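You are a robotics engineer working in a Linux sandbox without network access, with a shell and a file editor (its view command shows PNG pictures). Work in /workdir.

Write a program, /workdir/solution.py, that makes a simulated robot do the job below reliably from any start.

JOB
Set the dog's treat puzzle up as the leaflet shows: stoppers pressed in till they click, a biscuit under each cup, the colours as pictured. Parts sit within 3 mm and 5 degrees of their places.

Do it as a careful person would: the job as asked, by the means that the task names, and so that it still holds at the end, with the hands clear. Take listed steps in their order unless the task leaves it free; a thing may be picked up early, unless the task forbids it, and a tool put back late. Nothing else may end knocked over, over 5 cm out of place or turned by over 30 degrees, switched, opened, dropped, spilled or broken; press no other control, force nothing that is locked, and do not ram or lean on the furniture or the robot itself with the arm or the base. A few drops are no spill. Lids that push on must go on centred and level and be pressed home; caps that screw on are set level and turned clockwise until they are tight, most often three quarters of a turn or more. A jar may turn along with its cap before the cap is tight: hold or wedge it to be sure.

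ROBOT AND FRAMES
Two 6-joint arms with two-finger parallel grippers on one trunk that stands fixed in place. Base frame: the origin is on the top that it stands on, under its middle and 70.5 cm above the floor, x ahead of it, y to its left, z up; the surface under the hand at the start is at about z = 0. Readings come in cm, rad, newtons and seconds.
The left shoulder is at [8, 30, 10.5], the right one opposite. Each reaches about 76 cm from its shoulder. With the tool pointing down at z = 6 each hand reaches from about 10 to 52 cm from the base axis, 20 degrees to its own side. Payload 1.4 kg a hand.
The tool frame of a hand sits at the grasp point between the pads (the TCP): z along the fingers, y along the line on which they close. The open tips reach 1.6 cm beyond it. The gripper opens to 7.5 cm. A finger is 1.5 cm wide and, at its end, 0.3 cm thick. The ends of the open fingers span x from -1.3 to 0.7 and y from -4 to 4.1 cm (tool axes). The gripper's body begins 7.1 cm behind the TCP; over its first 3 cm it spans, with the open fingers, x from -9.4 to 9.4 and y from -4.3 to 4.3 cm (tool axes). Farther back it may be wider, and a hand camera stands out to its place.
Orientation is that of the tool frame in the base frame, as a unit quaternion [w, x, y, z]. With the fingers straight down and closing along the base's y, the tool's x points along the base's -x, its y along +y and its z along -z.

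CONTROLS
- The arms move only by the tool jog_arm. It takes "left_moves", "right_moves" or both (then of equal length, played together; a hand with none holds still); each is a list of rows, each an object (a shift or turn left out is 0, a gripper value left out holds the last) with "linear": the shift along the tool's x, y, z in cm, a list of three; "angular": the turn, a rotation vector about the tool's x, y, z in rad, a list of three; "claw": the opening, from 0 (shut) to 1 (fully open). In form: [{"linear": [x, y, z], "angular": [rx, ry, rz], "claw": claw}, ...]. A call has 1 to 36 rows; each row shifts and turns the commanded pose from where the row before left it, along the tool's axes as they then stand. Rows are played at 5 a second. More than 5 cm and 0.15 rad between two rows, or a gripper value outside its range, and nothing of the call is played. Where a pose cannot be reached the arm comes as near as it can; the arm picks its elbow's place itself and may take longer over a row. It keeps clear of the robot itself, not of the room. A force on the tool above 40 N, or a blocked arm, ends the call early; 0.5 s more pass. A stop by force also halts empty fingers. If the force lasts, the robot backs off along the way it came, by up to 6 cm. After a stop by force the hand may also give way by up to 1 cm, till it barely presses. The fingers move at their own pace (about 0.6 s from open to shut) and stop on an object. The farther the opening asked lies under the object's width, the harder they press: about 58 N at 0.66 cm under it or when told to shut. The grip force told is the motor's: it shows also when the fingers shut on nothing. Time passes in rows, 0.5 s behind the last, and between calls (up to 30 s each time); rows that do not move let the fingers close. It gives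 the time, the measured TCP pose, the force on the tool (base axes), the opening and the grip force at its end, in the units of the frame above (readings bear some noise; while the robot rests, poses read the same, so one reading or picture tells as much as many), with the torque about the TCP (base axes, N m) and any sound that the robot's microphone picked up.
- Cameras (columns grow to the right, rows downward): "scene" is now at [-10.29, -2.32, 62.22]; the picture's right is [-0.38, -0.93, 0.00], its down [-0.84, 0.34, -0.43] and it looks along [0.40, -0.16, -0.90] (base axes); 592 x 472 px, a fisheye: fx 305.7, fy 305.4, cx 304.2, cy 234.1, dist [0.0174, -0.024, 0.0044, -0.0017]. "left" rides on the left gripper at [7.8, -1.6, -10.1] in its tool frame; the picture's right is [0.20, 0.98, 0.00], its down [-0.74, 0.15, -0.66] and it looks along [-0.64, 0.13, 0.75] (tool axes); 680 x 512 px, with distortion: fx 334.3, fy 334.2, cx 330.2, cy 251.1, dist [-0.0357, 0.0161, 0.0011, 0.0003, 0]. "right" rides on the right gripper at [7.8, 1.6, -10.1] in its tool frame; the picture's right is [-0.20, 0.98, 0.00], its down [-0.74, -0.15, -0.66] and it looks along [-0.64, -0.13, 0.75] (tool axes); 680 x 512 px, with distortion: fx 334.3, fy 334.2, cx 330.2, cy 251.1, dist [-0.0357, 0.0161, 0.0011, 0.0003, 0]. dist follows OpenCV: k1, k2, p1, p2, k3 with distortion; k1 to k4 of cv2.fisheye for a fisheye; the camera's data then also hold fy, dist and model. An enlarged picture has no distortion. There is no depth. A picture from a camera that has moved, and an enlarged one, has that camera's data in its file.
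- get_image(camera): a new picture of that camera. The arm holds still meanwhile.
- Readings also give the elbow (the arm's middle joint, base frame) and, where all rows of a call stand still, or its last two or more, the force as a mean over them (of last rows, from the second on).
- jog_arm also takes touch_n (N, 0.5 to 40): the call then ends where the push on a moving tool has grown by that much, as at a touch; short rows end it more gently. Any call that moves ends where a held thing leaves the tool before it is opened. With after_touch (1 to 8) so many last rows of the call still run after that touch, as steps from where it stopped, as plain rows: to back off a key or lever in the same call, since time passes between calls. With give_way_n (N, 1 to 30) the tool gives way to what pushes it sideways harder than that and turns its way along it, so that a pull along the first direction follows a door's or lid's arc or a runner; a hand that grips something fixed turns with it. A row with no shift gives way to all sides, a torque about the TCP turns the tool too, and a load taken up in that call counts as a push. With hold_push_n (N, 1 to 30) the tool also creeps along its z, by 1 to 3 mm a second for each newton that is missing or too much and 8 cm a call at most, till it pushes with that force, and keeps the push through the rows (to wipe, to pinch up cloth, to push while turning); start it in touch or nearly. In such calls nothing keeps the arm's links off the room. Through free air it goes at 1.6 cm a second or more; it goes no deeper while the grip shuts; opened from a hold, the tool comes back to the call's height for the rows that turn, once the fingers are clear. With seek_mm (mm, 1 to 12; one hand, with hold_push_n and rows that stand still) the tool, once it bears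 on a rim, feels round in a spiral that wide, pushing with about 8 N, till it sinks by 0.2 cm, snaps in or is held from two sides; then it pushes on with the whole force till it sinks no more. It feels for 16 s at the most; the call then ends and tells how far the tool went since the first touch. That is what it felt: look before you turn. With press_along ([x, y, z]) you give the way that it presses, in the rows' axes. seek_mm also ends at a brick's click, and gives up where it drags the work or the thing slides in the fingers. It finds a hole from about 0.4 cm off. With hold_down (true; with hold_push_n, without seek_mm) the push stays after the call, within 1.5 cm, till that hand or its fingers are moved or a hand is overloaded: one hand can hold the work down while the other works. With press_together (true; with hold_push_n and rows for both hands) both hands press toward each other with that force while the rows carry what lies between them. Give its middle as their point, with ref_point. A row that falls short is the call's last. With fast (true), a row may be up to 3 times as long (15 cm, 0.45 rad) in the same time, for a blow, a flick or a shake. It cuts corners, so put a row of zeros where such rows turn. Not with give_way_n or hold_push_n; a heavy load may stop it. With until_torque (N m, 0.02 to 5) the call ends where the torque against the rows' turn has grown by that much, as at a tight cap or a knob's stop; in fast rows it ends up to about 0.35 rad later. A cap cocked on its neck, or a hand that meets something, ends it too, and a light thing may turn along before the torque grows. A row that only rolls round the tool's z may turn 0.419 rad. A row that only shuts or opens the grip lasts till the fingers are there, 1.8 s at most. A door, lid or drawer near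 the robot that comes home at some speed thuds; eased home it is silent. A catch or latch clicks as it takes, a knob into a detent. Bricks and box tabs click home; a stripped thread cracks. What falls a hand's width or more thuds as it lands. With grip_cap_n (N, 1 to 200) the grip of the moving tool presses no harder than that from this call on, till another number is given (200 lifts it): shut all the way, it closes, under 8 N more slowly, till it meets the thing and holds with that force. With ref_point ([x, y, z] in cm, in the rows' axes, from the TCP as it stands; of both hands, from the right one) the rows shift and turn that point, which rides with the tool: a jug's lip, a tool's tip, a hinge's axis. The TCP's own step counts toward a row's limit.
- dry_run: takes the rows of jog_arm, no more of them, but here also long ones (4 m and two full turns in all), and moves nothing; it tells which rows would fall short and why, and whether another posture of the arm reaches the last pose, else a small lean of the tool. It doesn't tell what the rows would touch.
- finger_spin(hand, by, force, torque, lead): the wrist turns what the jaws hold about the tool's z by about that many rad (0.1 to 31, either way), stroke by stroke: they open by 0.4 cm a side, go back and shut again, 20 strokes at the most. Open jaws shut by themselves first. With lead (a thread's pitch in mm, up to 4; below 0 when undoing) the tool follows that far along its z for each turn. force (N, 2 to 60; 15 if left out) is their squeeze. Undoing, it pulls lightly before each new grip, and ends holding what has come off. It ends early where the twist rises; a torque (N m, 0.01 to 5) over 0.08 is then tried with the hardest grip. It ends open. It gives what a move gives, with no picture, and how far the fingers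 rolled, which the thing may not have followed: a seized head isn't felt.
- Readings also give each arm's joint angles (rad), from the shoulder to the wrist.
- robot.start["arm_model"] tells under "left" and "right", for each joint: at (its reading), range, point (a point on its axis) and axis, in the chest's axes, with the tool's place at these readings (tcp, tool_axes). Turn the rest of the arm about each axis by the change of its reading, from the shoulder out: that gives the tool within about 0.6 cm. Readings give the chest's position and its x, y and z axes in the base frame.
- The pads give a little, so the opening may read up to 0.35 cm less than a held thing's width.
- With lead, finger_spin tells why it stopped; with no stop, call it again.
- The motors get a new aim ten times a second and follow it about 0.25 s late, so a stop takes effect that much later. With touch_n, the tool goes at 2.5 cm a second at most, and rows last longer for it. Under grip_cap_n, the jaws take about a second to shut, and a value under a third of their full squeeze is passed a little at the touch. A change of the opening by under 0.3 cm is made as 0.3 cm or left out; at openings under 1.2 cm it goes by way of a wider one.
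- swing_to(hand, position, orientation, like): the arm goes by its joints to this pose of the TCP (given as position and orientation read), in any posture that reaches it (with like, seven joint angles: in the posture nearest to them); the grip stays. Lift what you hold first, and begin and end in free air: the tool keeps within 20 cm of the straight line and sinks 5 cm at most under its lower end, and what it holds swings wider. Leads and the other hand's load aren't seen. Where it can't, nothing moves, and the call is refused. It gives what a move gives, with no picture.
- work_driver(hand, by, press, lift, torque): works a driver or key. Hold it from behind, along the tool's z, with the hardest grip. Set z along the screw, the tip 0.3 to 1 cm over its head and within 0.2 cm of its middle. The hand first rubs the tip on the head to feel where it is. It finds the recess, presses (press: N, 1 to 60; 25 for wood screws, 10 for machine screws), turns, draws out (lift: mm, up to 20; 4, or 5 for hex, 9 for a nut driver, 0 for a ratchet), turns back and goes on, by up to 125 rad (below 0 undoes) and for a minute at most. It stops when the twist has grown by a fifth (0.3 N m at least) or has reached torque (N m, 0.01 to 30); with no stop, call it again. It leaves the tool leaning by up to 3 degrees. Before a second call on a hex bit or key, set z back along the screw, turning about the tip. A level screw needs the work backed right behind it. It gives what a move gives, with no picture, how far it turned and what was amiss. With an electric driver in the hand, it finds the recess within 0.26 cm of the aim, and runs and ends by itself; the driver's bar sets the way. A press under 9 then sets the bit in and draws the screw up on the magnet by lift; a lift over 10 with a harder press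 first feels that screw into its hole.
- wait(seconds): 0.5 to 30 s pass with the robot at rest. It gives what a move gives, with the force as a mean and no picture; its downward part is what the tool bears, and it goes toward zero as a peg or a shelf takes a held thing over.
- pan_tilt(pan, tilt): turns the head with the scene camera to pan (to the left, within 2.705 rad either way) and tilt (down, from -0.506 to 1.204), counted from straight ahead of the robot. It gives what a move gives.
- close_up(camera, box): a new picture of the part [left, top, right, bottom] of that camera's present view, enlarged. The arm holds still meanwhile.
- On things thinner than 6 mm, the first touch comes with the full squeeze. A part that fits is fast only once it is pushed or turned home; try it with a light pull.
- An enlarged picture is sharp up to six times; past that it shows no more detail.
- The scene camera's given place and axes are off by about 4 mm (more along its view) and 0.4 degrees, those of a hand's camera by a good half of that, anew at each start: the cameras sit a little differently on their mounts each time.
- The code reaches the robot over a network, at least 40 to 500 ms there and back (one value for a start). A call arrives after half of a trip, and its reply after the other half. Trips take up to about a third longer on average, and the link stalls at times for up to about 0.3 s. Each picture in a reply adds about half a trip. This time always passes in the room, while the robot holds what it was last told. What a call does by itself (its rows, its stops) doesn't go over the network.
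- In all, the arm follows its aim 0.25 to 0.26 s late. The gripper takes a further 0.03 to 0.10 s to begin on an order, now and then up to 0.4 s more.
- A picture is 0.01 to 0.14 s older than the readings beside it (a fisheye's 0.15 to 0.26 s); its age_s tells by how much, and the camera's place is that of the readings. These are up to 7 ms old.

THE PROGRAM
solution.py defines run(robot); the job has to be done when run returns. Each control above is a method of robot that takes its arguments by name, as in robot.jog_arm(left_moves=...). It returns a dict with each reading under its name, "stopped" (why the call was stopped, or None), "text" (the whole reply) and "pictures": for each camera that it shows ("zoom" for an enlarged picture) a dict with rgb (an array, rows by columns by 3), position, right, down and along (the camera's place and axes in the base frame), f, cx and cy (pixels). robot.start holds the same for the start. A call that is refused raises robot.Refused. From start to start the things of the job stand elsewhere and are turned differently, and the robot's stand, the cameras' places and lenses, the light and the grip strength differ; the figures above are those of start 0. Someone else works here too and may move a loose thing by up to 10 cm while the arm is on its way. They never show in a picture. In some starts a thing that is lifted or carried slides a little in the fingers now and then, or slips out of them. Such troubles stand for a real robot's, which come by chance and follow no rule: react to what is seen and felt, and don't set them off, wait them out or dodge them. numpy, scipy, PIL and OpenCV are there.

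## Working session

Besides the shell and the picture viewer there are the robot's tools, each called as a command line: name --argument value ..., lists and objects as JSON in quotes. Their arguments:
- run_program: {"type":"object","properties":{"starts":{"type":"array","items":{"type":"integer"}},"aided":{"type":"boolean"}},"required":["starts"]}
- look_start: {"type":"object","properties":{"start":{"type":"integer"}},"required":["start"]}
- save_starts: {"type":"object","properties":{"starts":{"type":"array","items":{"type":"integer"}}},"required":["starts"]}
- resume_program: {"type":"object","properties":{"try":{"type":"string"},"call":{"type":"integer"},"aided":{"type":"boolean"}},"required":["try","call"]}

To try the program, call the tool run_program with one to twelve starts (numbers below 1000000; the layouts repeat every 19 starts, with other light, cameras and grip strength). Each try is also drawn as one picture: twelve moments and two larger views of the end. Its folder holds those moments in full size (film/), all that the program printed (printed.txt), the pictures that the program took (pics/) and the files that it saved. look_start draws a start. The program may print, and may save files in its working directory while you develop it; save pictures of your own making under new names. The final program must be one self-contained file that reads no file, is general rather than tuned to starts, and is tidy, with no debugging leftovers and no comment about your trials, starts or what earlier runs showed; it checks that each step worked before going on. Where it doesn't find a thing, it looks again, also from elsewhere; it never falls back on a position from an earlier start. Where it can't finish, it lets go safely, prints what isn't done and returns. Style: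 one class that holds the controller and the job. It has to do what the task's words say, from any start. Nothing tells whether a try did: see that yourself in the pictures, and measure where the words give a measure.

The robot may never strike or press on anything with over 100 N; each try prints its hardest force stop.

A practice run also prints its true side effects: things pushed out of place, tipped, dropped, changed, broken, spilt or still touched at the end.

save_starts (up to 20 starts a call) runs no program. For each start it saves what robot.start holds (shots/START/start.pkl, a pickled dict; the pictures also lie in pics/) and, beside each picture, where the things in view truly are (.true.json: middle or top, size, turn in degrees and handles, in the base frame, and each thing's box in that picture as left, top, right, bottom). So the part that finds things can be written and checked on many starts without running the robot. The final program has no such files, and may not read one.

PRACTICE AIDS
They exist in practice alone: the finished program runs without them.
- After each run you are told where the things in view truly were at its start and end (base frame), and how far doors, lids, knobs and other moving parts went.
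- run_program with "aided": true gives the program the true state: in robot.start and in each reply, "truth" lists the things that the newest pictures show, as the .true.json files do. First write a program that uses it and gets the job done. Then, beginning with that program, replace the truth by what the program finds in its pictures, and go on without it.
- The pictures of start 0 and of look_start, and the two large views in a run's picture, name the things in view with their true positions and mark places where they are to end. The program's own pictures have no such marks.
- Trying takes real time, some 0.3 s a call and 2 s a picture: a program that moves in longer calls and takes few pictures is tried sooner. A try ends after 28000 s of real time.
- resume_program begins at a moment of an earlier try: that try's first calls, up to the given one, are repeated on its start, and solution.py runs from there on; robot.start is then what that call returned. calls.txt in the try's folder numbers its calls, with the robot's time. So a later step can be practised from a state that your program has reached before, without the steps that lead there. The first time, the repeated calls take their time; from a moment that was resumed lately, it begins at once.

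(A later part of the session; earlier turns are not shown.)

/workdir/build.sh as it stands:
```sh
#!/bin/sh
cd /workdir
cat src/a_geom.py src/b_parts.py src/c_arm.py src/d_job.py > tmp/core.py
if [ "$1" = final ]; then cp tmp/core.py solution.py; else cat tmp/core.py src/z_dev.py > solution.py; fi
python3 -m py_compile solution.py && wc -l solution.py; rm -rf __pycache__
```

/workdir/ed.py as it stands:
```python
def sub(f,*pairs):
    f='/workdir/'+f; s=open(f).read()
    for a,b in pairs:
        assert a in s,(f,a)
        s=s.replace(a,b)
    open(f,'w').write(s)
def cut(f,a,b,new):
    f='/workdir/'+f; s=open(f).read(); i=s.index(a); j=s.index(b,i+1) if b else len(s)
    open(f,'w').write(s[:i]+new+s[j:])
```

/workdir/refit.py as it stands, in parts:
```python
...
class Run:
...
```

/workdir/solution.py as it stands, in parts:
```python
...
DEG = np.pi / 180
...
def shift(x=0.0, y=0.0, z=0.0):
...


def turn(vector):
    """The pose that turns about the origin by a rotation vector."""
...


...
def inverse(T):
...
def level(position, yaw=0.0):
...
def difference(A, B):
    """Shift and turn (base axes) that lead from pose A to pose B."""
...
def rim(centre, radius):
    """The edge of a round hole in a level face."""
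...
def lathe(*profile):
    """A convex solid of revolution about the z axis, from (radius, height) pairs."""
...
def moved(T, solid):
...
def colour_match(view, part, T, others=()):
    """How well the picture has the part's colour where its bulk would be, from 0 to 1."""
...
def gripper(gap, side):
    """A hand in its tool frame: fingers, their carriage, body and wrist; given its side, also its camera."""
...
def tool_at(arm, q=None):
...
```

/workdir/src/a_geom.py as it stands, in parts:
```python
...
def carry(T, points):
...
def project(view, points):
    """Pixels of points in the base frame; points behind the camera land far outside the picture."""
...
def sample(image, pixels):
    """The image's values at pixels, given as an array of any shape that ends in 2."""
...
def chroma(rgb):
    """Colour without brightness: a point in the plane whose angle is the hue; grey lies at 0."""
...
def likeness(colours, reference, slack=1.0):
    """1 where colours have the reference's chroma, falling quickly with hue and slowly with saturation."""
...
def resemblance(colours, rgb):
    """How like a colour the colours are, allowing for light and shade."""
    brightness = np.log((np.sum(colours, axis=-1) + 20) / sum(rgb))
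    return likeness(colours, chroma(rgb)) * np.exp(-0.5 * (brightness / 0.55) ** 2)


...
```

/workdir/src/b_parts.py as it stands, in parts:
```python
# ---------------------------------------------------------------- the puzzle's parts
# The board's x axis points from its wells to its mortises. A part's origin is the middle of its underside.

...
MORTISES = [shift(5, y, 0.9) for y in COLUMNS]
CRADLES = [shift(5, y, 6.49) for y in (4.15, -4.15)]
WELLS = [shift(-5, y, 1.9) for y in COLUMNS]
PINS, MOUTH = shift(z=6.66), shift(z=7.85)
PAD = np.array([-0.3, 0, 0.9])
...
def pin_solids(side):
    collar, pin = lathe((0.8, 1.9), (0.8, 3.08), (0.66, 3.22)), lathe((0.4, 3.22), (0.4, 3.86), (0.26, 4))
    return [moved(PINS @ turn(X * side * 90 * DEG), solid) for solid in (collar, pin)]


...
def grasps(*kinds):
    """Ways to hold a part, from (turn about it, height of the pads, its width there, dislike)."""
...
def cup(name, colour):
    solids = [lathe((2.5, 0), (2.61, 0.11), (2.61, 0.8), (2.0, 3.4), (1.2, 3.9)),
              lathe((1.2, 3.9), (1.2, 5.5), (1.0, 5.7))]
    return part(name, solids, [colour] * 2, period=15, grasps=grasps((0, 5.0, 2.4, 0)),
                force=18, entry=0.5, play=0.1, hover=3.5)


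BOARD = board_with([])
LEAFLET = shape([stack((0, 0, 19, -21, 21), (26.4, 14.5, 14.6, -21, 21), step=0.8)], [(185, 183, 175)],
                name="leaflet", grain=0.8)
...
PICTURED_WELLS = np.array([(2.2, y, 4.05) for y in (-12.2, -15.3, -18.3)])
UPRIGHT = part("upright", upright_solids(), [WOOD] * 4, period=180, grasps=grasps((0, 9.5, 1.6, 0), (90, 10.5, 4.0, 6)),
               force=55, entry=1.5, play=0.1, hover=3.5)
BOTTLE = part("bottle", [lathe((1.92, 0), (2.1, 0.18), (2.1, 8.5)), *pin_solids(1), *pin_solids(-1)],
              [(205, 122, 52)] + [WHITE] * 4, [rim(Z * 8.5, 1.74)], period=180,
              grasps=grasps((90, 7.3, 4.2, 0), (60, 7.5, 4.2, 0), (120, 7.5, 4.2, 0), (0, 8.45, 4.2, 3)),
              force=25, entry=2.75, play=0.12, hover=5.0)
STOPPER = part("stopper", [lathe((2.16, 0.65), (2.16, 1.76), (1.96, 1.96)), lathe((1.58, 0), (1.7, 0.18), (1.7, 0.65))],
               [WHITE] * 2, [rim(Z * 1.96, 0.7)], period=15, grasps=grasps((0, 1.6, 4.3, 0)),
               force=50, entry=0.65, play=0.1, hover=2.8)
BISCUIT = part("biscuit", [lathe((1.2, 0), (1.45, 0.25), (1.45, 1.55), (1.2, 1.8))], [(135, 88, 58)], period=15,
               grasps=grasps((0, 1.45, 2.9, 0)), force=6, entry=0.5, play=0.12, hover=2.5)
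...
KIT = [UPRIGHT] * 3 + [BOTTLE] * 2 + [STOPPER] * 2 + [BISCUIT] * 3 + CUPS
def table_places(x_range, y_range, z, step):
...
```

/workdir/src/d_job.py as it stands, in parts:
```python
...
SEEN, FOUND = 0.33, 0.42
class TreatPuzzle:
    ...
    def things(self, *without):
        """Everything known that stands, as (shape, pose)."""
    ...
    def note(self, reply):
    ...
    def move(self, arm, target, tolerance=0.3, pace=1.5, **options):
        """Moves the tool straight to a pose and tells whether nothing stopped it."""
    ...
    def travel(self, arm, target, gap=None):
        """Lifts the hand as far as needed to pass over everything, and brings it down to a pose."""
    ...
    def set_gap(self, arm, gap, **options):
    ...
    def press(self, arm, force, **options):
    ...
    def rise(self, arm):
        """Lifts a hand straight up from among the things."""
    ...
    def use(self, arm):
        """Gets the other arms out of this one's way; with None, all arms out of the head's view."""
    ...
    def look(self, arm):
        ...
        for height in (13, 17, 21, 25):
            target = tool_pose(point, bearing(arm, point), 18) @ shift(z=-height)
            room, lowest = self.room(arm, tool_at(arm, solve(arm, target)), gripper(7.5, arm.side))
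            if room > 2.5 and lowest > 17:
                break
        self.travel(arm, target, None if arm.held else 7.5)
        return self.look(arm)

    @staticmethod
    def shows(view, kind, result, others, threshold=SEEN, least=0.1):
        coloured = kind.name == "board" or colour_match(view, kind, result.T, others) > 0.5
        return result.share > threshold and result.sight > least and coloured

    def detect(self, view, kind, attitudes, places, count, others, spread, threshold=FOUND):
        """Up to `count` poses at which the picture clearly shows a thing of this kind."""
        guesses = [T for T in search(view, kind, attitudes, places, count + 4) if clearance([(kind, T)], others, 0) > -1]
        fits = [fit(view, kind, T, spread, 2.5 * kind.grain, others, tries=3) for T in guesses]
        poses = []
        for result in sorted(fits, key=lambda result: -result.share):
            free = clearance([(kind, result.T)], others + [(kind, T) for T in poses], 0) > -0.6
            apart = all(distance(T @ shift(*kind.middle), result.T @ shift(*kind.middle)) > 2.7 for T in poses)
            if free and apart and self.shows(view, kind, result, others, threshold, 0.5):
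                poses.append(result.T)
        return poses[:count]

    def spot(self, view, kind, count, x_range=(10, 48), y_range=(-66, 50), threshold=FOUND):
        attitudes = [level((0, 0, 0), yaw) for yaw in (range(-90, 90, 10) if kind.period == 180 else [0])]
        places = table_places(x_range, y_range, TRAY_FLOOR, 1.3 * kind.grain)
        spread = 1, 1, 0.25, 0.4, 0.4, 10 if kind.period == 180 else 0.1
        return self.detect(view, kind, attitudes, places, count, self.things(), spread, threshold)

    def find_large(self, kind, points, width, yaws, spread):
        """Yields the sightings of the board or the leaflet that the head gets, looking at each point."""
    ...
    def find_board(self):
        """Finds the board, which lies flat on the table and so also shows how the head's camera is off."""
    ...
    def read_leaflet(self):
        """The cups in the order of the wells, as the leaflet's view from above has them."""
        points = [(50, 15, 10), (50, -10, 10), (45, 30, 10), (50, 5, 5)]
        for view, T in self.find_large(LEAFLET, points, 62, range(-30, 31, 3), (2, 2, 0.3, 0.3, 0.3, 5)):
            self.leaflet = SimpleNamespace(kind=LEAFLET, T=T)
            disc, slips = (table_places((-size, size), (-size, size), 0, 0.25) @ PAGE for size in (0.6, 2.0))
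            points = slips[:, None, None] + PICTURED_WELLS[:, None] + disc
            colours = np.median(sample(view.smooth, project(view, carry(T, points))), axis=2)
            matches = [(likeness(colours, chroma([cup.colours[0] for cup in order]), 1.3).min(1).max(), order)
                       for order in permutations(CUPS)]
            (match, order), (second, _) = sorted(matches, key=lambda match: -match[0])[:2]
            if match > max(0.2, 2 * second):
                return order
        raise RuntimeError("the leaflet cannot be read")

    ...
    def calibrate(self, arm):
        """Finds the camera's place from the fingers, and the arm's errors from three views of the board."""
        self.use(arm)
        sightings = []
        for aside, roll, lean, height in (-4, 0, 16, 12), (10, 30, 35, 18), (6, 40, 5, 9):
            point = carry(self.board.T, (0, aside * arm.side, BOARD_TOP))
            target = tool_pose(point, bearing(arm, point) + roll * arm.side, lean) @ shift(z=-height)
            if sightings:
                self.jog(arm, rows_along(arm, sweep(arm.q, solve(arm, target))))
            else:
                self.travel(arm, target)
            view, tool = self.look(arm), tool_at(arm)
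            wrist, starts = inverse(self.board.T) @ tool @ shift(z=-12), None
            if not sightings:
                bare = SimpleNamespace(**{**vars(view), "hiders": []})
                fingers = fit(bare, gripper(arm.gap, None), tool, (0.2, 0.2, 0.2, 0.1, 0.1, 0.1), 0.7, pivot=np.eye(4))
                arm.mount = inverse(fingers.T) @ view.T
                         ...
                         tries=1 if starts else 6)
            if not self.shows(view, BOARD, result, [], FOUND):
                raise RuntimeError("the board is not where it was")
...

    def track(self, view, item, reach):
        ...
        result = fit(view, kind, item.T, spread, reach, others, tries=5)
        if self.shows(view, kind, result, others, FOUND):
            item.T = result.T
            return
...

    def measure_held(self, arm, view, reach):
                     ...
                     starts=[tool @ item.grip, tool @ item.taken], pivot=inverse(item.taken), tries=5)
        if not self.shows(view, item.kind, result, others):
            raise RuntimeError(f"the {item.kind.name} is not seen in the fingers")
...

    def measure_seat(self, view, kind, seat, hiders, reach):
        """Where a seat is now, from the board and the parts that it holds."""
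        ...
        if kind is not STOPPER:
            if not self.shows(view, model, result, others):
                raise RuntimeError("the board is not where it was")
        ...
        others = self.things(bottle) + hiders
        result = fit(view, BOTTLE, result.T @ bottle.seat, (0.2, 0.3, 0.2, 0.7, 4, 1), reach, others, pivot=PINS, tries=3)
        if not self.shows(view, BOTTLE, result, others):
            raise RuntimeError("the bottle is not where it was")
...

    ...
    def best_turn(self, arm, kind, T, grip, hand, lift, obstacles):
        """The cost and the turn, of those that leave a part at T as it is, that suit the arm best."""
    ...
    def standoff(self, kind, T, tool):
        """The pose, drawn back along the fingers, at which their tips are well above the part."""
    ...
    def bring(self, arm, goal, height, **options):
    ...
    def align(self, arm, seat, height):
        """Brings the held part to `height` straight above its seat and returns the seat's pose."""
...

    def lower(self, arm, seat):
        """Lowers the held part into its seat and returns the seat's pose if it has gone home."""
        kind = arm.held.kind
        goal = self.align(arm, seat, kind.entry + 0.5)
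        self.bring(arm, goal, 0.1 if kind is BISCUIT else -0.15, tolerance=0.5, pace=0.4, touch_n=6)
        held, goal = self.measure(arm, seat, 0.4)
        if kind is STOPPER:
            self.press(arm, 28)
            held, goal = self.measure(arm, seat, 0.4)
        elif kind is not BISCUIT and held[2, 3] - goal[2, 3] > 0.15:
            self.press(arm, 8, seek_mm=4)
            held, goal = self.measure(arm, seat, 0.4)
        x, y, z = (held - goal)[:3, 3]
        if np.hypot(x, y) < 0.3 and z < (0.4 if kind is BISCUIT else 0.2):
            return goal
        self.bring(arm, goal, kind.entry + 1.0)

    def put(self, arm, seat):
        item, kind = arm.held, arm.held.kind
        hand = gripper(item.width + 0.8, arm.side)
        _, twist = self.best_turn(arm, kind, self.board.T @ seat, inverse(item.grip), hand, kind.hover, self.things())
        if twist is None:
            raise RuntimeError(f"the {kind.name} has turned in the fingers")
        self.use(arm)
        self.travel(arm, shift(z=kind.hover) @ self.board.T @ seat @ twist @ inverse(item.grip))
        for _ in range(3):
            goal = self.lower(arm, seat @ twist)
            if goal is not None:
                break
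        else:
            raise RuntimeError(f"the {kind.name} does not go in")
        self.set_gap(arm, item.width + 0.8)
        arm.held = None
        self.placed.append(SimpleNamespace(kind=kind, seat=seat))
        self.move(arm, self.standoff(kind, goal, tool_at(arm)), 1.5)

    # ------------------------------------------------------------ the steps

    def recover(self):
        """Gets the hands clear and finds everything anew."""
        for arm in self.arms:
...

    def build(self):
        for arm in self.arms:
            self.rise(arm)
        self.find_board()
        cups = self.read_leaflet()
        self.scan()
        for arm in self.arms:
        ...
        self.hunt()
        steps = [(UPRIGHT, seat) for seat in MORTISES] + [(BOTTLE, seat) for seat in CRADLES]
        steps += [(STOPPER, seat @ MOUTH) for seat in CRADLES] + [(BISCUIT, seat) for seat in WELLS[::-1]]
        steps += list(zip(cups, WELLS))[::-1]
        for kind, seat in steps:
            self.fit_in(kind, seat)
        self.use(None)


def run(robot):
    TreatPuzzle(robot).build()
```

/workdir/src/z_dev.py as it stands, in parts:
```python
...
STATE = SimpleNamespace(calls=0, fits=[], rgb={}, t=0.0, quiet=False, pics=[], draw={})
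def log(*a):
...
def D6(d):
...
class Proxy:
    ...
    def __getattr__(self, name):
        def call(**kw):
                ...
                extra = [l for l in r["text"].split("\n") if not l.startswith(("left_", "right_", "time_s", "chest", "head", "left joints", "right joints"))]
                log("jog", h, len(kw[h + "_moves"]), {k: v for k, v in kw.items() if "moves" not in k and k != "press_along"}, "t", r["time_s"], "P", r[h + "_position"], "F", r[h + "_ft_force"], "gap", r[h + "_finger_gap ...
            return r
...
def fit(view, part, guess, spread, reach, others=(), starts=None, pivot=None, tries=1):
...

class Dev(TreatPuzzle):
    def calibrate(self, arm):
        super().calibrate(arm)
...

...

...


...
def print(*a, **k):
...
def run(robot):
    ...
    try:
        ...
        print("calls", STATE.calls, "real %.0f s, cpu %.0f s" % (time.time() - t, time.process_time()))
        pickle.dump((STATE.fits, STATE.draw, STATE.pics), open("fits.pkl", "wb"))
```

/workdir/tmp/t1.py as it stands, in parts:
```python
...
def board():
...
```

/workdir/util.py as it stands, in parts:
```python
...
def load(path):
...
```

```bash
cd /workdir && cat > tmp/r6.py <<'EOF'
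import sys,time; sys.path.insert(0,'/workdir')
from refit import *
from itertools import permutations
for name in '013_start0','013_start1','013_start2':
    r=Run(name); S=pickle.load(open(f'shots/{name[-1]}/start.pkl','rb'))
    class R: start=S
    class J(C.TreatPuzzle):
        def overview(s,p,w):
            v=r.view(s.n.pop(0)); v.T=v.T@s.head_mount; return v
    j=J(R); j.n=[6,8]; j.find_board()
    for view,T in j.find_large(C.LEAFLET,[0],62,range(-30,31,3),(2,2,.3,.3,.3,5)):
        disc, slips = (C.table_places((-size, size), (-size, size), 0, 0.25) @ C.PAGE for size in (0.6, 2.0))
        points = slips[:, None, None] + C.PICTURED_WELLS[:, None] + disc
        colours = np.median(C.sample(view.smooth, C.project(view, C.carry(T, points))), axis=2)
        print(T[:3,3])
        for order in permutations(C.CUPS):
            m=C.likeness(colours, C.chroma([cup.colours[0] for cup in order]), 1.3); i=m.min(1).argmax()
            print([c.name[0] for c in order],m[i],slips[i],colours[i].round().tolist())
EOF
python3 tmp/r6.py
```

```text
[44.83 18.19  0.55]
['r', 'y', 'b'] [0.92 0.81 0.82] [-0.12  0.25 -0.22] [[98.0, 42.0, 38.0], [124.0, 97.0, 43.0], [44.0, 55.0, 76.0]]
['r', 'b', 'y'] [0.37 0.36 0.49] [-0.84 -1.25 -1.53] [[209.0, 203.0, 191.0], [209.0, 204.0, 191.0], [207.0, 201.0, 189.0]]
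['y', 'r', 'b'] [0.46 0.48 0.36] [ 0.12 -1.75  0.22] [[126.0, 91.0, 58.0], [96.0, 72.0, 59.0], [212.0, 206.0, 194.0]]
['y', 'b', 'r'] [0.66 0.56 0.37] [ 0. -2.  0.] [[117.0, 89.0, 51.0], [45.0, 56.0, 60.0], [213.0, 206.0, 194.0]]
['b', 'r', 'y'] [0.36 0.37 0.49] [-0.84  0.75 -1.53] [[209.0, 203.0, 191.0], [210.0, 203.0, 191.0], [207.0, 201.0, 189.0]]
['b', 'y', 'r'] [0.36 0.49 0.37] [-0.84  0.75 -1.53] [[209.0, 203.0, 191.0], [210.0, 203.0, 191.0], [207.0, 201.0, 189.0]]
[44.83 18.77  0.49]
['r', 'y', 'b'] [0.82 0.77 0.84] [0.12 0.5  0.22] [[93.0, 44.0, 43.0], [116.0, 91.0, 46.0], [44.0, 54.0, 81.0]]
['r', 'b', 'y'] [0.36 0.4  0.44] [-0.84  1.75 -1.53] [[208.0, 203.0, 200.0], [213.0, 208.0, 206.0], [211.0, 206.0, 204.0]]
['y', 'r', 'b'] [0.45 0.52 0.4 ] [ 0.12 -1.75  0.22] [[125.0, 92.0, 64.0], [91.0, 71.0, 66.0], [215.0, 209.0, 206.0]]
['y', 'b', 'r'] [0.44 0.39 0.37] [-0.96 -2.   -1.75] [[213.0, 209.0, 206.0], [212.0, 206.0, 203.0], [213.0, 204.0, 201.0]]
['b', 'r', 'y'] [0.4 0.4 0.5] [-0.72  1.5  -1.31] [[208.0, 203.0, 200.0], [173.0, 159.0, 150.0], [173.0, 160.0, 150.0]]
['b', 'y', 'r'] [0.4 0.5 0.4] [-0.72  1.5  -1.31] [[208.0, 203.0, 200.0], [173.0, 159.0, 150.0], [173.0, 160.0, 150.0]]
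[44.39 16.58  0.5 ]
['r', 'y', 'b'] [0.91 0.79 0.79] [-0.12  0.25 -0.22] [[111.0, 50.0, 43.0], [139.0, 108.0, 48.0], [50.0, 60.0, 81.0]]
['r', 'b', 'y'] [0.36 0.34 0.51] [-0.96  0.25 -1.75] [[225.0, 219.0, 201.0], [227.0, 220.0, 202.0], [228.0, 221.0, 204.0]]
['y', 'r', 'b'] [0.42 0.43 0.34] [ 0.   -1.75  0.  ] [[142.0, 101.0, 62.0], [110.0, 83.0, 63.0], [232.0, 225.0, 207.0]]
['y', 'b', 'r'] [0.67 0.49 0.37] [ 0. -2.  0.] [[130.0, 100.0, 56.0], [52.0, 63.0, 65.0], [233.0, 225.0, 207.0]]
['b', 'r', 'y'] [0.34 0.36 0.51] [-0.84  1.5  -1.53] [[225.0, 219.0, 201.0], [227.0, 220.0, 202.0], [228.0, 221.0, 203.0]]
['b', 'y', 'r'] [0.34 0.51 0.36] [-0.84  1.5  -1.53] [[225.0, 219.0, 201.0], [227.0, 220.0, 202.0], [228.0, 221.0, 203.0]]
```

```bash
cd /workdir && python3 - <<'EOF'
from ed import *
sub('src/a_geom.py',('brightness = np.log((np.sum(colours, axis=-1) + 20) / sum(rgb))','brightness = np.log((np.sum(colours, axis=-1) + 20) / np.sum(rgb, axis=-1))'))
sub('src/d_job.py',('''            matches = [(likeness(colours, chroma([cup.colours[0] for cup in order]), 1.3).min(1).max(), order)
''','''            matches = [(resemblance(colours, [cup.printed for cup in order]).min(1).max(), order)
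'''),('if match > max(0.2, 2 * second):','if match > max(0.2, 1.5 * second):'))
sub('src/b_parts.py',('''                force=18, entry=0.5''','''                printed=0.65 * np.array(colour), force=18, entry=0.5'''))
sub('tmp/r6.py',('C.likeness(colours, C.chroma([cup.colours[0] for cup in order]), 1.3)','C.resemblance(colours,[cup.printed for cup in order])'))
EOF
./build.sh; python3 tmp/r6.py | cut -c1-60
```

```text
1312 solution.py
[44.83 18.19  0.55]
['r', 'y', 'b'] [0.89 0.7  0.73] [-0.12  0.25 -0.22] [[98.0,
['r', 'b', 'y'] [0.04 0.15 0.13] [-0.12 -2.   -0.22] [[117.0
['y', 'r', 'b'] [0.26 0.09 0.04] [-0.36 -1.25 -0.66] [[127.0
['y', 'b', 'r'] [0.22 0.04 0.04] [-0.72 -0.5  -1.31] [[181.0
['b', 'r', 'y'] [0.05 0.09 0.24] [-0.48  1.75 -0.88] [[168.0
['b', 'y', 'r'] [0.05 0.25 0.1 ] [-0.48  1.75 -0.88] [[168.0
[44.83 18.77  0.49]
['r', 'y', 'b'] [0.74 0.63 0.76] [0.12 0.5  0.22] [[93.0, 44
['r', 'b', 'y'] [0.09 0.48 0.1 ] [ 0.12 -2.    0.22] [[114.0
['y', 'r', 'b'] [0.22 0.14 0.06] [-0.48 -1.   -0.88] [[126.0
['y', 'b', 'r'] [0.2  0.04 0.04] [-0.72  0.5  -1.31] [[176.0
['b', 'r', 'y'] [0.06 0.15 0.23] [-0.48  1.75 -0.88] [[160.0
['b', 'y', 'r'] [0.06 0.22 0.14] [-0.48  1.75 -0.88] [[160.0
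[44.39 16.58  0.5 ]
['r', 'y', 'b'] [0.84 0.67 0.69] [-0.12  0.25 -0.22] [[111.0
['r', 'b', 'y'] [0.03 0.16 0.11] [-0.12 -2.   -0.22] [[128.0
['y', 'r', 'b'] [0.22 0.07 0.03] [-0.36 -1.25 -0.66] [[142.0
['y', 'b', 'r'] [0.13 0.02 0.03] [-0.72  1.5  -1.31] [[219.0
['b', 'r', 'y'] [0.04 0.06 0.22] [-0.48  1.75 -0.88] [[182.0
['b', 'y', 'r'] [0.04 0.23 0.07] [-0.48  1.75 -0.88] [[182.0
```

run_program --starts '[2]'

```text
start 2: the program ran to its end; ended at 436 s after 156 calls; force stops 0; side effects: tp bottle0 is still touched; picture: runs/014_start2/film.png
truly, at the start (base frame, cm): puzzle board middle [28.3, -14.4, 1.2], turned -90.0 degrees; puzzle upright middle [36.1, -41.1, 7.6], turned -91.0 degrees; puzzle upright middle [36.0, -48.6, 7.6], turned -91.0 degrees; puzzle upright middle [35.9, -56.1, 7.6], turned -91.0 degrees; treat bottle middle [26.1, -42.3, 4.7], turned -91.0 degrees; treat bottle middle [25.9, -54.7, 4.7], turned -91.0 degrees; dog biscuit middle [24.0, 29.2, 1.3], turned -87.0 degrees; hiding cup middle [36.0, 20.9, 3.3], turned -87.0 degrees; dog biscuit middle [24.4, 23.0, 1.3], turned -87.0 degrees; hiding cup middle [36.5, 12.6, 3.3], turned -87.0 degrees; dog biscuit middle [24.8, 16.8, 1.3], turned -87.0 degrees; hiding cup middle [35.5, 29.2, 3.3], turned -87.0 degrees; bottle stopper middle [23.5, 9.1, 1.4], turned -87.0 degrees; bottle stopper middle [30.9, 7.1, 1.4], turned -87.0 degrees; upright tray middle [30.8, -48.5, 1.0], turned -91.0 degrees; treat tray middle [30.2, 18.1, 0.6], turned -87.0 degrees
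truly, at the end (base frame, cm): puzzle board middle [28.3, -14.4, 1.2], turned -90.0 degrees; puzzle upright middle [33.4, -6.1, 8.0], turned -90.0 degrees; puzzle upright middle [33.3, -14.4, 8.0], turned -90.0 degrees; puzzle upright middle [33.3, -22.7, 8.0], turned -90.0 degrees; treat bottle middle [33.4, -10.2, 10.8], turned 90.0 degrees; treat bottle middle [25.9, -54.7, 4.7], turned -91.0 degrees; dog biscuit middle [24.0, 29.2, 1.3], turned -87.0 degrees; hiding cup middle [36.0, 20.9, 3.3], turned -87.0 degrees; dog biscuit middle [24.4, 23.0, 1.3], turned -87.0 degrees; hiding cup middle [36.5, 12.6, 3.3], turned -87.0 degrees; dog biscuit middle [24.8, 16.8, 1.3], turned -87.0 degrees; hiding cup middle [35.5, 29.2, 3.3], turned -87.0 degrees; bottle stopper middle [23.5, 9.1, 1.4], turned -87.0 degrees; bottle stopper middle [30.9, 7.1, 1.4], turned -87.0 degrees; treat tray middle [30.2, 18.1, 0.6], turned -87.0 degrees; treat puzzle leaflet middle [53.8, 16.2, 13.3], turned -89.0 degrees
truly, parts that move: coffee mill drawer slides from 0 (shut) to 75 (open) mm: 0 at the start, 0 to 0 on the way, 0 at the end; coffee mill crank turns from 0 (shut) to 360 (open) degrees: 0 at the start, 0 to 0 on the way, 0 at the end
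Setback: the bottle is not seen in the fingers
Setback: the bottle is not seen in the fingers
Setback: the bottle is not seen in the fingers

    ~~~~~~~~~~~^^^^^^^^^^^^
  File "solution.py", line 1194, in fit_in
    raise RuntimeError(f"the {kind.name} could not be put in its place")
RuntimeError: the bottle could not be put in its place

calls 156 real 609 s, cpu 112 s
```

```bash
cd /workdir && cat > lg.sh <<'EOF'
#!/bin/bash
# lg.sh run from to [pattern] : part of a log
f=$(ls -d /workdir/runs/$1* | tail -1)/log.txt
awk -v a=$2 -v b=$3 'match($0,/^\[[0-9]+\]/){n=substr($0,2,RLENGTH-2)+0; if(n>=a&&n<=b)print}' $f | grep -E "${4:-.}" | sed 's/ *\]/]/g; s/\[ */[/g; s/  */ /g' | cut -c1-${W:-210}
EOF
chmod +x lg.sh; ./lg.sh 014 14 200 'calibrated|PLAN|MEASURE|PRINT|stopped'; ./lg.sh 014 105 136 'fit|jog' | head -50
```

```text
[21] calibrated left [0.64 0.48 0.25 -2.48 3.14 0.33] [-1. 0.29 0.32] [0.19 -0.18 0.17]
[30] calibrated right [-0.51 0.13 -0.4 6.14 -0.6 0.61] [2.3 0.34 -0.68] [0.07 -0.15 0.54]
[32] PLAN upright [37.03 -41.25 0.22] right yaw -1 lean 22 0.1s
[43] MEASURE upright off [0.03 -0.42 3.47 -0.77 -0.03 -0.19] grip [0.22 0.08 -0.18 -0.6 0.66 -0.05]
[46] MEASURE upright off [0.11 -0.04 1.99 -0.3 -0.06 -0.19] grip [0.22 0.07 -0.18 -0.53 0.69 0.01]
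[50] MEASURE upright off [-0.11 0.05 1.98 -0.05 0.2 0.16] grip [0.22 0.06 -0.18 -0.5 0.68 -0.08]
[54] MEASURE upright off [0.01 0.09 2.18 0.21 -0.2 0.17] grip [0.22 0.06 -0.18 -0.51 0.69 -0.11]
[56] MEASURE upright off [0.08 0.01 0.05 -0.14 -0.64 0.2] grip [0.12 0.04 -0.17 -0.39 0.12 -0.19]
[58] PLAN upright [36.02 -48.69 0.68] right yaw -0 lean 22 0.1s
[69] MEASURE upright off [0.14 -0.07 3.6 -0.01 0.71 -0.28] grip [0.04 0.02 -0.01 -0.27 0.32 -0.15]
[73] MEASURE upright off [0.03 0.09 1.91 0.22 -0.11 0.25] grip [0.04 0.02 -0.01 -0.24 0.38 -0.09]
[75] MEASURE upright off [0.18 -0.09 0.05 -0.04 -1. 0.08] grip [-0.08 -0. 0. -0.17 -0.26 -0.32]
[77] PLAN upright [35.84 -56.18 0.86] right yaw -1 lean 21 0.1s
[88] MEASURE upright off [-0.16 -0.02 3.51 0.26 0.79 -0.01] grip [0.21 -0.02 -0.1 0.07 0.69 0.06]
[92] MEASURE upright off [-0.06 0.05 1.92 -0.13 -0.15 0.24] grip [0.21 -0.03 -0.11 0.12 0.69 0.]
[94] MEASURE upright off [0.01 -0. 0.11 -0.14 -0.1 0.16] grip [0.2 -0.03 -0.1 0.1 0.62 -0.13]
[96] PLAN bottle [25.96 -42.23 0.68] right yaw -91 lean 17 0.3s
[108] MEASURE bottle off [0.13 -0.35 4.81 -1.71 -0.36 -0.27] grip [-0.06 -0.01 -0.08 0.1 -0.35 -0.17]
[111] MEASURE bottle off [-0.03 -0. 3.23 0.1 -0. -0.1] grip [-0.11 -0.01 -0.06 0.03 -0.62 -0.14]
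[113] MEASURE bottle off [-0.15 -0.27 0.31 -0.02 0.59 0.9] grip [0.16 0.16 -0.35 -0.64 -0.29 -0.79]
[115] PRINT Setback: the bottle is not seen in the fingers
[130] MEASURE bottle off [0.23 -0.22 4.71 -3.82 -0.47 -1.23] grip [0.28 0.01 -0.25 0.09 2.32 -0.]
[133] MEASURE bottle off [0.02 0. 3.28 0.37 -0.13 -0.06] grip [0.22 -0.01 -0.22 0.18 2.04 0.16]
[135] PRINT Setback: the bottle is not seen in the fingers
[150] MEASURE bottle off [0.17 -0.37 4.88 -1.51 -0.24 -0.12] grip [0.24 -0.01 -0.23 0.24 2.1 0.07]
[154] MEASURE bottle off [0.07 0.01 3.23 0.29 0.12 -0.35] grip [0.19 0. -0.2 0.08 1.87 0.24]
[156] PRINT Setback: the bottle is not seen in the fingers
[156] PRINT 
[156] PRINT calls 156 real 609 s, cpu 112 s
[105] fit bottle share 0.60 sight 1.00 col 0.95 at [25.79 -42.17 3.23] yaw -0.8 tilt 2.4 d [-0.02 -0.03 0.04 -0.04 0.1 0.05]
[106] jog right 36 {} t 266.8 P [35.35, -22.87, 28.67] F [0.0, -1.0, -1.2] gap 4.11 20.9
[107] jog right 18 {} t 271.2 P [33.37, -9.09, 20.0] F [1.3, 1.1, 0.8] gap 4.11 20.9
[108] fit bottle share 0.54 sight 0.93 col 0.85 at [33.8 -10.11 11.16] yaw 179.5 tilt 1.2 d [-0.01 0. 0.05 0.3 -0.04 0.09]
[108] fit board share 0.59 sight 0.25 col 0.96 at [28.62 -13.83 -0.15] yaw -0.2 tilt 0.6 d [-0.03 0.29 0.04 1.2 0.3 0.22]
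[109] jog right 2 {} t 273.9 P [33.28, -9.03, 18.48] F [1.8, 1.9, 1.4] gap 4.11 21.0
[110] jog right 1 {} t 274.9 P [33.28, -9.04, 18.44] F [1.1, 1.0, -0.5] gap 4.11 20.7
[111] fit bottle share 0.52 sight 0.86 col 0.81 at [33.66 -9.76 9.6] yaw 179.7 tilt 0.7 d [-0. 0.05 -0.01 0.27 0.07 -0.01]
[111] fit board share 0.57 sight 0.25 col 0.95 at [28.65 -13.82 -0.15] yaw -0.2 tilt 0.6 d [0.03 0. 0. 0.08 -0.06 0.03]
[112] jog right 9 {'touch_n': 6} t 278.8 P [33.33, -8.96, 15.33] F [0.1, 0.7, 2.6] gap 4.11 21.2
[113] fit bottle share 0.46 sight 0.47 col 0.52 at [33.55 -9.98 6.71] yaw -179.1 tilt 1.0 d [-0.17 -0.33 0.21 -0.32 0.47 0.81]
[113] fit board share 0.56 sight 0.36 col 0.97 at [28.68 -13.8 -0.12] yaw -0.0 tilt 0.6 d [0.03 0.03 0.03 0.01 -0.06 0.16]
[114] jog right 12 {'hold_push_n': 8, 'seek_mm': 4} t 297.4 P [33.2, -8.93, 15.26] F [-2.0, -0.6, 8.2] gap 4.11 21.1 the right tool went since the first touch: [0.01, -0.04, -0.08] the right tool went since the
[115] fit bottle share 0.46 sight 0.47 col 0.33 at [34.03 -9.39 6.32] yaw -179.2 tilt 3.3 d [0.16 -0.01 -0.17 -2.66 -0.28 -1.01]
[116] jog right 6 {} t 300.3 P [33.27, -9.19, 20.89] F [-0.5, -0.8, -1.9] gap 4.11 21.2
[117] jog right 36 {} t 308.6 P [13.18, -53.91, 28.28] F [1.0, -2.3, 1.5] gap 4.11 20.9
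[118] jog right 7 {} t 310.9 P [12.02, -53.98, 23.29] F [-0.3, -0.4, 1.3] gap 4.11 21.0
[120] fit board share 0.55 sight 1.00 col 0.99 at [28.61 -13.9 0.02] yaw -0.3 tilt 0.2 d [-0.24 -0.1 0.02 0.07 0.21 -0.33]
[120] fit board share 0.35 sight 1.00 col 0.98 at [28.64 -5.6 0.04] yaw -0.3 tilt 0.2 d [-0.21 -0.25 0.04 0.11 0.17 -0.28]
[120] fit board share 0.19 sight 1.00 col 0.99 at [28.74 -13.51 -0.75] yaw -8.3 tilt 0.2 d [1.84 -0.36 -0.75 0.11 0.15 0.71]
[120] fit board share 0.21 sight 1.00 col 0.99 at [24.62 -13.89 0.01] yaw -0.3 tilt 0.2 d [0.32 -0.09 0.01 0.06 0.22 -0.33]
[120] fit board share 0.37 sight 0.85 col 0.95 at [28.53 -22.18 0.05] yaw -0.2 tilt 0.3 d [-0.32 0.07 0.05 0.13 0.22 -0.24]
[122] fit bottle share 0.09 sight 1.00 col 0.89 at [38.66 36.24 0.43] yaw 46.7 tilt 0.1 d [0.19 0.06 0.03 0.1 0.01 -3.26]
[122] fit bottle share 0.16 sight 1.00 col 0.61 at [41.69 26.3 0.32] yaw 69.5 tilt 0.1 d [-0.29 -0.13 -0.08 0.03 -0.06 -0.52]
[122] fit bottle share 0.11 sight 0.96 col 0.88 at [43.5 38.05 0.43] yaw 16.6 tilt 0.0 d [-0.04 -0.08 0.03 -0.01 0.05 -3.36]
[122] fit bottle share 0.10 sight 1.00 col 0.82 at [33.26 44.57 0.35] yaw -43.7 tilt 0.2 d [-0.14 -0.19 -0.05 -0.13 -0.11 -3.68]
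[122] fit stopper share 0.75 sight 1.00 col 0.96 at [23.53 9.81 0.25] yaw 0.0 tilt 0.1 d [0.27 0.15 -0.15 0. 0.08 0.]
[122] fit stopper share 0.75 sight 1.00 col 0.96 at [30.91 7.73 0.24] yaw 0.0 tilt 0.1 d [0.24 0.02 -0.16 0.02 0.09 0.]
[122] fit stopper share 0.13 sight 1.00 col 0.95 at [15.93 39.81 0.44] yaw -0.0 tilt 0.0 d [0.47 -0.27 0.04 0.03 -0.01 0.]
[122] fit biscuit share 0.60 sight 1.00 col 0.92 at [24.81 17.51 0.25] yaw 0.0 tilt 0.1 d [-0.01 0.05 -0.15 -0.04 -0.09 0.]
[122] fit biscuit share 0.55 sight 1.00 col 0.92 at [24.46 23.74 0.22] yaw 0.0 tilt 0.0 d [0.03 0.04 -0.18 -0.03 -0.03 0.]
[122] fit biscuit share 0.57 sight 1.00 col 0.94 at [24.05 29.91 0.29] yaw -0.0 tilt 0.1 d [0.01 -0.03 -0.11 -0.03 0.08 -0.]
[122] fit biscuit share 0.19 sight 1.00 col 0.88 at [41.14 34.54 0.41] yaw -0.0 tilt 0.0 d [-0.06 -0.08 0.01 -0. 0.01 -0.]
[122] fit biscuit share 0.16 sight 0.71 col 0.86 at [46.43 39.42 0.37] yaw -0.0 tilt 0.0 d [-0.23 -0.66 -0.03 0.02 -0.01 0.]
[122] fit biscuit share 0.20 sight 1.00 col 0.73 at [16.11 36.26 0.38] yaw 0.0 tilt 0.0 d [-0.13 -0.31 -0.02 0. 0. 0.]
[122] fit biscuit share 0.13 sight 0.85 col 0.84 at [44.26 39.1 0.41] yaw -0.0 tilt 0.0 d [-0.06 -0.2 0.01 0.01 -0.01 -0.]
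[122] fit red cup share 0.62 sight 1.00 col 0.85 at [35.96 21.55 0.47] yaw 0.0 tilt 0.2 d [-0.17 -0.2 0.07 0.16 0.04 0.]
[122] fit red cup share 0.10 sight 1.00 col 0.90 at [34.67 20.81 0.42] yaw 0.0 tilt 0.0 d [0.49 -0.16 0.02 -0. -0.05 0.]
[122] fit red cup share 0.14 sight 1.00 col 0.84 at [38.3 21.48 0.37] yaw -0.0 tilt 0.1 d [-0.17 -0.27 -0.03 -0.04 0.03 0.]
[122] fit yellow cup share 0.65 sight 1.00 col 0.93 at [36.39 13.23 0.58] yaw 0.0 tilt 0.3 d [-0.13 0.06 0.18 -0.03 -0.33 -0.]
[122] fit yellow cup share 0.21 sight 1.00 col 0.93 at [35.78 12.83 0.45] yaw 0.0 tilt 0.1 d [1.21 0.44 0.05 -0.03 -0.04 -0.]
[122] fit yellow cup share 0.13 sight 1.00 col 0.88 at [38.49 14.24 0.39] yaw 0.0 tilt 0.1 d [0.02 -0.1 -0.01 0.1 0.1 -0.]
[122] fit blue cup share 0.57 sight 1.00 col 0.87 at [35.35 29.78 0.62] yaw 0.0 tilt 0.2 d [-0.39 -0.16 0.22 0.15 0.18 0.]
[122] fit blue cup share 0.17 sight 1.00 col 0.91 at [34.37 29.6 0.46] yaw 0.0 tilt 0.1 d [0.58 0.44 0.06 -0.08 -0.05 -0.]
[122] fit blue cup share 0.14 sight 1.00 col 0.80 at [36.66 31.4 0.37] yaw -0.0 tilt 0.0 d [-0.64 -0.1 -0.03 -0.03 0.03 0.]
[122] fit blue cup share 0.09 sight 0.94 col 0.06 at [36.45 26.83 0.38] yaw -0.0 tilt 0.1 d [0.32 -0.77 -0.02 -0.06 0.01 -0.]
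[122] fit blue cup share 0.13 sight 1.00 col 0.83 at [38.04 30.21 0.44] yaw 0.0 tilt 0.1 d [-0.04 0.66 0.04 0.06 0.03 0.]
[124] fit bottle share 0.12 sight 1.00 col 0.59 at [26.66 -54.8 0.41] yaw 3.1 tilt 0.1 d [-0.5 0.67 0.01 0.06 -0.02 3.06]
[124] fit bottle share 0.17 sight 1.00 col 0.74 at [17.7 -64.82 0.47] yaw 23.8 tilt 0.8 d [-0.1 -0.38 0.07 -0.27 0.75 3.84]
[124] fit bottle share 0.16 sight 1.00 col 0.65 at [16.84 -63.23 0.46] yaw 21.9 tilt 0.8 d [0.21 -0.74 0.06 -0.33 0.78 1.85]
```

```bash
cd /workdir && python3 show.py 014 3 520 105 111 113 115 135 156; grep -A3 "^\[114\]" runs/014_start2/log.txt | head -3 | cut -c1-900
```

```text
[114] jog right 12 {'hold_push_n': 8, 'seek_mm': 4} t 297.4 P [33.2, -8.93, 15.26] F [-2.0, -0.6, 8.2] gap 4.11 21.1 the right tool went since the first touch: [0.01, -0.04, -0.08] the right tool went since the first touch
[115]   fit bottle share 0.46 sight 0.47 col 0.33 at [34.03 -9.39  6.32] yaw -179.2 tilt 3.3 d [ 0.16 -0.01 -0.17 -2.66 -0.28 -1.01]
[115] PRINT Setback: the bottle is not seen in the fingers
```

View /workdir/tmp/a.png

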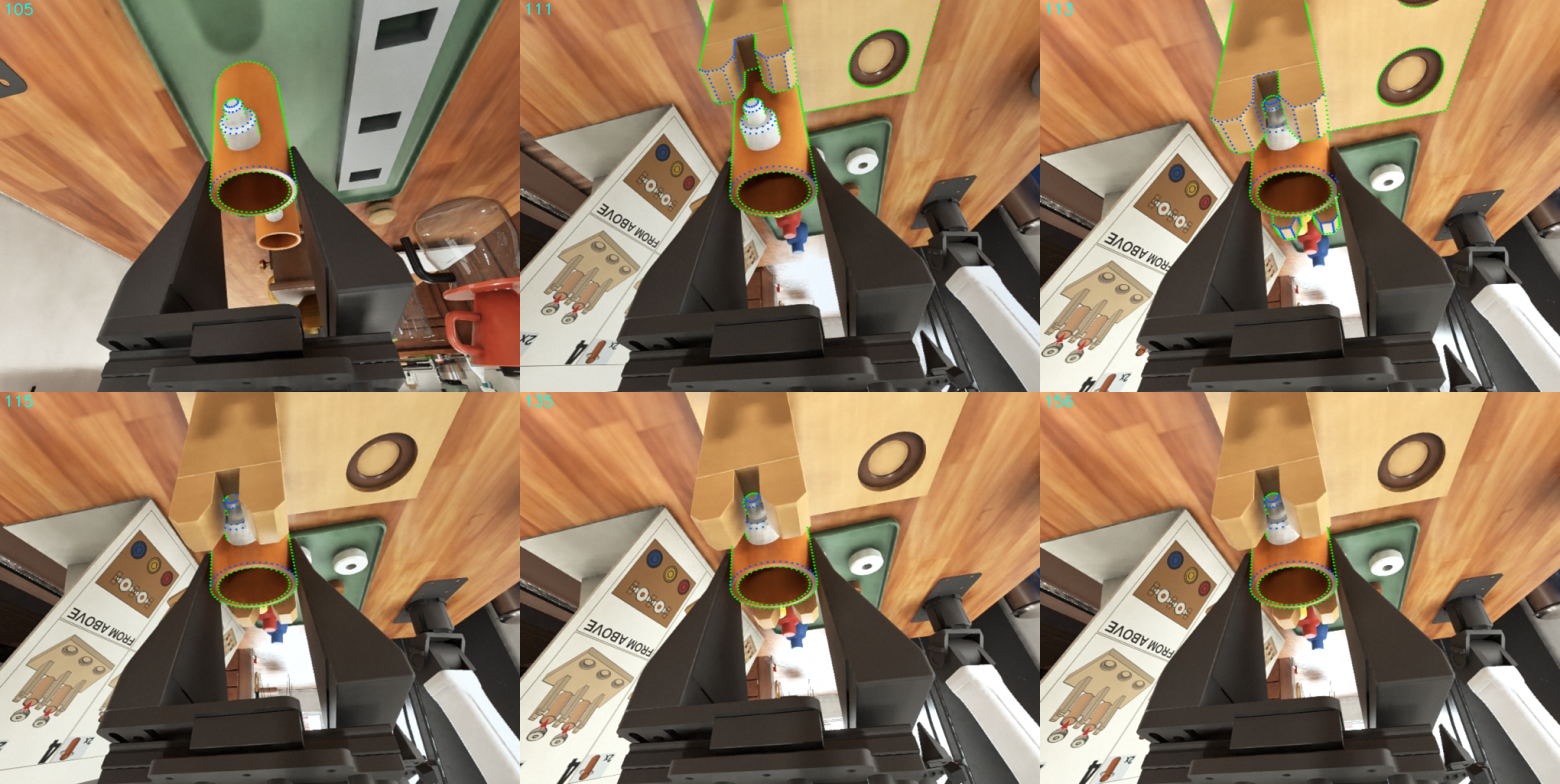

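```bash
cd /workdir && python3 - <<'EOF'
from ed import *
sub('src/b_parts.py',
("A part's origin is the middle of its underside.","A part's origin is the middle of its underside,\n# but a bottle's lies between its pins."),
('shift(5, y, 6.49)','shift(5, y, 13.15)'),
('PINS, MOUTH = shift(z=6.66), shift(z=7.85)','MOUTH = shift(z=1.19)'),
('moved(PINS @ turn(X * side * 90 * DEG), solid)','moved(turn(X * side * 90 * DEG), solid)'),
('lathe((1.92, 0), (2.1, 0.18), (2.1, 8.5))','lathe((1.92, -6.66), (2.1, -6.48), (2.1, 1.84))'),
('[rim(Z * 8.5, 1.74)]','[rim(Z * 1.84, 1.74)]'),
('grasps((90, 7.3, 4.2, 0), (60, 7.5, 4.2, 0), (120, 7.5, 4.2, 0), (0, 8.45, 4.2, 3))','grasps((90, 0.65, 4.2, 0), (60, 0.85, 4.2, 0), (120, 0.85, 4.2, 0), (0, 1.8, 4.2, 3))'),
)
sub('src/d_job.py',
('''        attitudes = [level((0, 0, 0), yaw) for yaw in (range(-90, 90, 10) if kind.period == 180 else [0])]
''','''        foot = kind.points[:, 2].min()
        attitudes = [level((0, 0, -foot), yaw) for yaw in (range(-90, 90, 10) if kind.period == 180 else [0])]
'''),
(', reach, others, pivot=PINS, tries=3)',', reach, others, pivot=np.eye(4), tries=3)'),
('''    @staticmethod
    def shows(view, kind, result, others, threshold=SEEN, least=0.1):
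        coloured = kind.name == "board" or colour_match(view, kind, result.T, others) > 0.5
        return result.share > threshold and result.sight > least and coloured
''','''    @staticmethod
    def shows(view, kind, result, others):
        """Whether a fit leaves no doubt that it has found a thing of this kind."""
        return result.share > FOUND and result.sight > 0.4 and colour_match(view, kind, result.T, others) > 0.5
'''),
('others, spread, threshold=FOUND):','others, spread):'),
('self.shows(view, kind, result, others, threshold, 0.5)','self.shows(view, kind, result, others)'),
(', y_range=(-66, 50), threshold=FOUND):',', y_range=(-66, 50)):'),
('self.things(), spread, threshold)','self.things(), spread)'),
('if not self.shows(view, BOARD, result, [], FOUND):','if result.share < FOUND:'),
('if self.shows(view, kind, result, others, FOUND):','if self.shows(view, kind, result, others):'),
('if not self.shows(view, item.kind, result, others):','if result.share < SEEN:'),
('if not self.shows(view, model, result, others):','if result.share < FOUND:'),
('if not self.shows(view, BOTTLE, result, others):','if result.share < SEEN:'),
)
cut('src/d_job.py','    def lower(','    # ------------------------------------------------------------ the steps','''    def lower(self, arm, seat):
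        """Lowers the held part into its seat and tells whether it has gone home."""
        def height():
            self.check_grip(arm)
            return (tool_at(arm) @ arm.held.grip - goal)[2, 3]

        kind = arm.held.kind
        goal = self.align(arm, seat, kind.entry + 0.5)
        self.bring(arm, goal, 0.1 if kind is BISCUIT else -0.2, tolerance=0.5, pace=0.4, touch_n=6)
        if kind is STOPPER:
            self.press(arm, 28)
        elif kind is not BISCUIT and height() > 0.25:
            self.press(arm, 8, seek_mm=4)
        if height() < (0.4 if kind is BISCUIT else 0.25):
            return True
        self.bring(arm, goal, kind.entry + 1.0)
        return False

    def put(self, arm, seat):
        item, kind = arm.held, arm.held.kind
        hand = gripper(item.width + 0.8, arm.side)
        _, twist = self.best_turn(arm, kind, self.board.T @ seat, inverse(item.grip), hand, kind.hover, self.things())
        if twist is None:
            raise RuntimeError(f"the {kind.name} has turned in the fingers")
        self.use(arm)
        self.travel(arm, shift(z=kind.hover) @ self.board.T @ seat @ twist @ inverse(item.grip))
        if not any(self.lower(arm, seat @ twist) for _ in range(3)):
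            raise RuntimeError(f"the {kind.name} does not go in")
        self.set_gap(arm, item.width + 0.8)
        arm.held = None
        self.move(arm, self.standoff(kind, self.board.T @ seat, tool_at(arm)), 1.5)
        self.confirm(self.look(arm), kind, seat)
        self.placed.append(SimpleNamespace(kind=kind, seat=seat))

    def confirm(self, view, kind, seat):
        goal = self.measure_seat(view, kind, seat, [(kind, self.board.T @ seat)], 0.6)
        spread = 0.3, 0.3, 0.3, 3, 3, 3 if kind.period == 180 else 0.1
        result = fit(view, kind, goal, spread, 0.6, self.things(), pivot=np.eye(4), tries=5)
        return result.T, goal

''')
sub('src/d_job.py',('''    def build(self):
        for arm in self.arms:
            self.rise(arm)
        self.find_board()
        cups = self.read_leaflet()
''','''    def prepare(self):
        for arm in self.arms:
            self.rise(arm)
        self.find_board()
        cups = self.read_leaflet()
'''),
('''        steps = [(UPRIGHT, seat) for seat in MORTISES] + [(BOTTLE, seat) for seat in CRADLES]
        steps += [(STOPPER, seat @ MOUTH) for seat in CRADLES] + [(BISCUIT, seat) for seat in WELLS[::-1]]
        steps += list(zip(cups, WELLS))[::-1]
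        for kind, seat in steps:
            self.fit_in(kind, seat)
''','''        self.steps = [(UPRIGHT, seat) for seat in MORTISES] + [(BOTTLE, seat) for seat in CRADLES]
        self.steps += [(STOPPER, seat @ MOUTH) for seat in CRADLES] + [(BISCUIT, seat) for seat in WELLS[::-1]]
        self.steps += list(zip(cups, WELLS))[::-1]

    def undone(self):
        return [(kind, seat) for kind, seat in self.steps
                if not any(item.kind is kind and item.seat is seat for item in self.placed)]

    def build(self):
        self.prepare()
        while self.undone():
            self.fit_in(*self.undone()[0])
'''))
sub('src/z_dev.py',
('''def run(robot):
    t = time.time()
    try:
        Dev(Proxy(robot)).build()
''','''def run(robot):
    t = time.time()
    try:
        proxy = Proxy(robot)
        if RESUME:
            proxy.start = RESUME["start"]
            STATE.calls = RESUME["calls"]
        job = Dev(proxy)
        job.first = robot.start
        job.build()
'''),
('''        pickle.dump((STATE.fits, STATE.draw, STATE.pics), open("fits.pkl", "wb"))''','''        pickle.dump((STATE.fits, STATE.draw, STATE.pics), open("fits.pkl", "wb"))
        pickle.dump(STATES, open("states.pkl", "wb"))'''),
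('''class Dev(TreatPuzzle):
''','''STATES, RESUME = {}, None
KINDS = {k.name: k for k in KIT}


class Dev(TreatPuzzle):
    def prepare(self):
        if not RESUME:
            return super().prepare()
        s = RESUME
        for arm, a in zip(self.arms, s["arms"]):
            vars(arm).update(a)
        self.note(self.first)
        self.head_mount = s["head"]
        self.board, self.leaflet = SimpleNamespace(kind=BOARD, T=s["board"]), SimpleNamespace(kind=LEAFLET, T=s["leaflet"])
        self.steps = [(KINDS[n], seat) for n, seat in s["steps"]]
        self.loose = [SimpleNamespace(kind=KINDS[n], T=T) for n, T in s["loose"]]
        self.placed = [SimpleNamespace(kind=self.steps[i][0], seat=self.steps[i][1]) for i in s["placed"]]

    def fit_in(self, kind, seat):
        start = dict(self.robot.start)
        start["pictures"] = {k: {**p, "rgb": np.zeros_like(p["rgb"])} for k, p in start["pictures"].items()}
        STATE.start = getattr(STATE, "start", start)
        STATES[STATE.calls] = dict(
            calls=STATE.calls, start=STATE.start, head=self.head_mount, board=self.board.T, leaflet=self.leaflet.T,
            arms=[dict(offsets=a.offsets, base=a.base, mount=a.mount, parked=a.parked) for a in self.arms],
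            steps=[(k.name, s) for k, s in self.steps], loose=[(i.kind.name, i.T) for i in self.loose],
            placed=[next(n for n, (k, s) in enumerate(self.steps) if k is i.kind and s is i.seat) for i in self.placed])
        log("STEP", kind.name, seat[:3, 3])
        super().fit_in(kind, seat)

    def confirm(self, view, kind, seat):
        T, goal = super().confirm(view, kind, seat)
        log("CONFIRM", kind.name, D6(difference(goal, T)))
        return T, goal

    def check_grip(self, arm):
        log("  grip", arm.gap, "height", (tool_at(arm) @ arm.held.grip)[2, 3] - self.board.T[2, 3])
        super().check_grip(arm)

'''),
('*[e[:260] for e in extra], *[k for k in r if not k.startswith(("left", "right", "chest", "head", "time")) and k not in ("text", "stopped", "pictures")])',
 '*[e[:100 if e.startswith("stopped") else 300] for e in extra], *["KEY:" + k[:30] for k in r if not k.startswith(("left", "right", "chest", "head", "time")) and k not in ("text", "stopped", "pictures")])'),
)
EOF
cat > resume.py <<'EOF'
"""resume.py RUN CALL : builds solution.py with the state of that moment"""
import sys,glob,pickle,zlib,base64,os
run=sorted(glob.glob(f'/workdir/runs/{sys.argv[1]}*'))[-1]
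S=pickle.load(open(run+'/states.pkl','rb'))
if len(sys.argv)<3: print({k:len(s['placed']) for k,s in S.items()}); sys.exit()
os.system('/workdir/build.sh')
b=base64.b64encode(zlib.compress(pickle.dumps(S[int(sys.argv[2])]))).decode()
open('/workdir/solution.py','a').write(f'\nimport zlib,base64\nRESUME=pickle.loads(zlib.decompress(base64.b64decode("{b}")))\n')
print(os.path.basename(run))
EOF
./build.sh
```

```text
1370 solution.py
```

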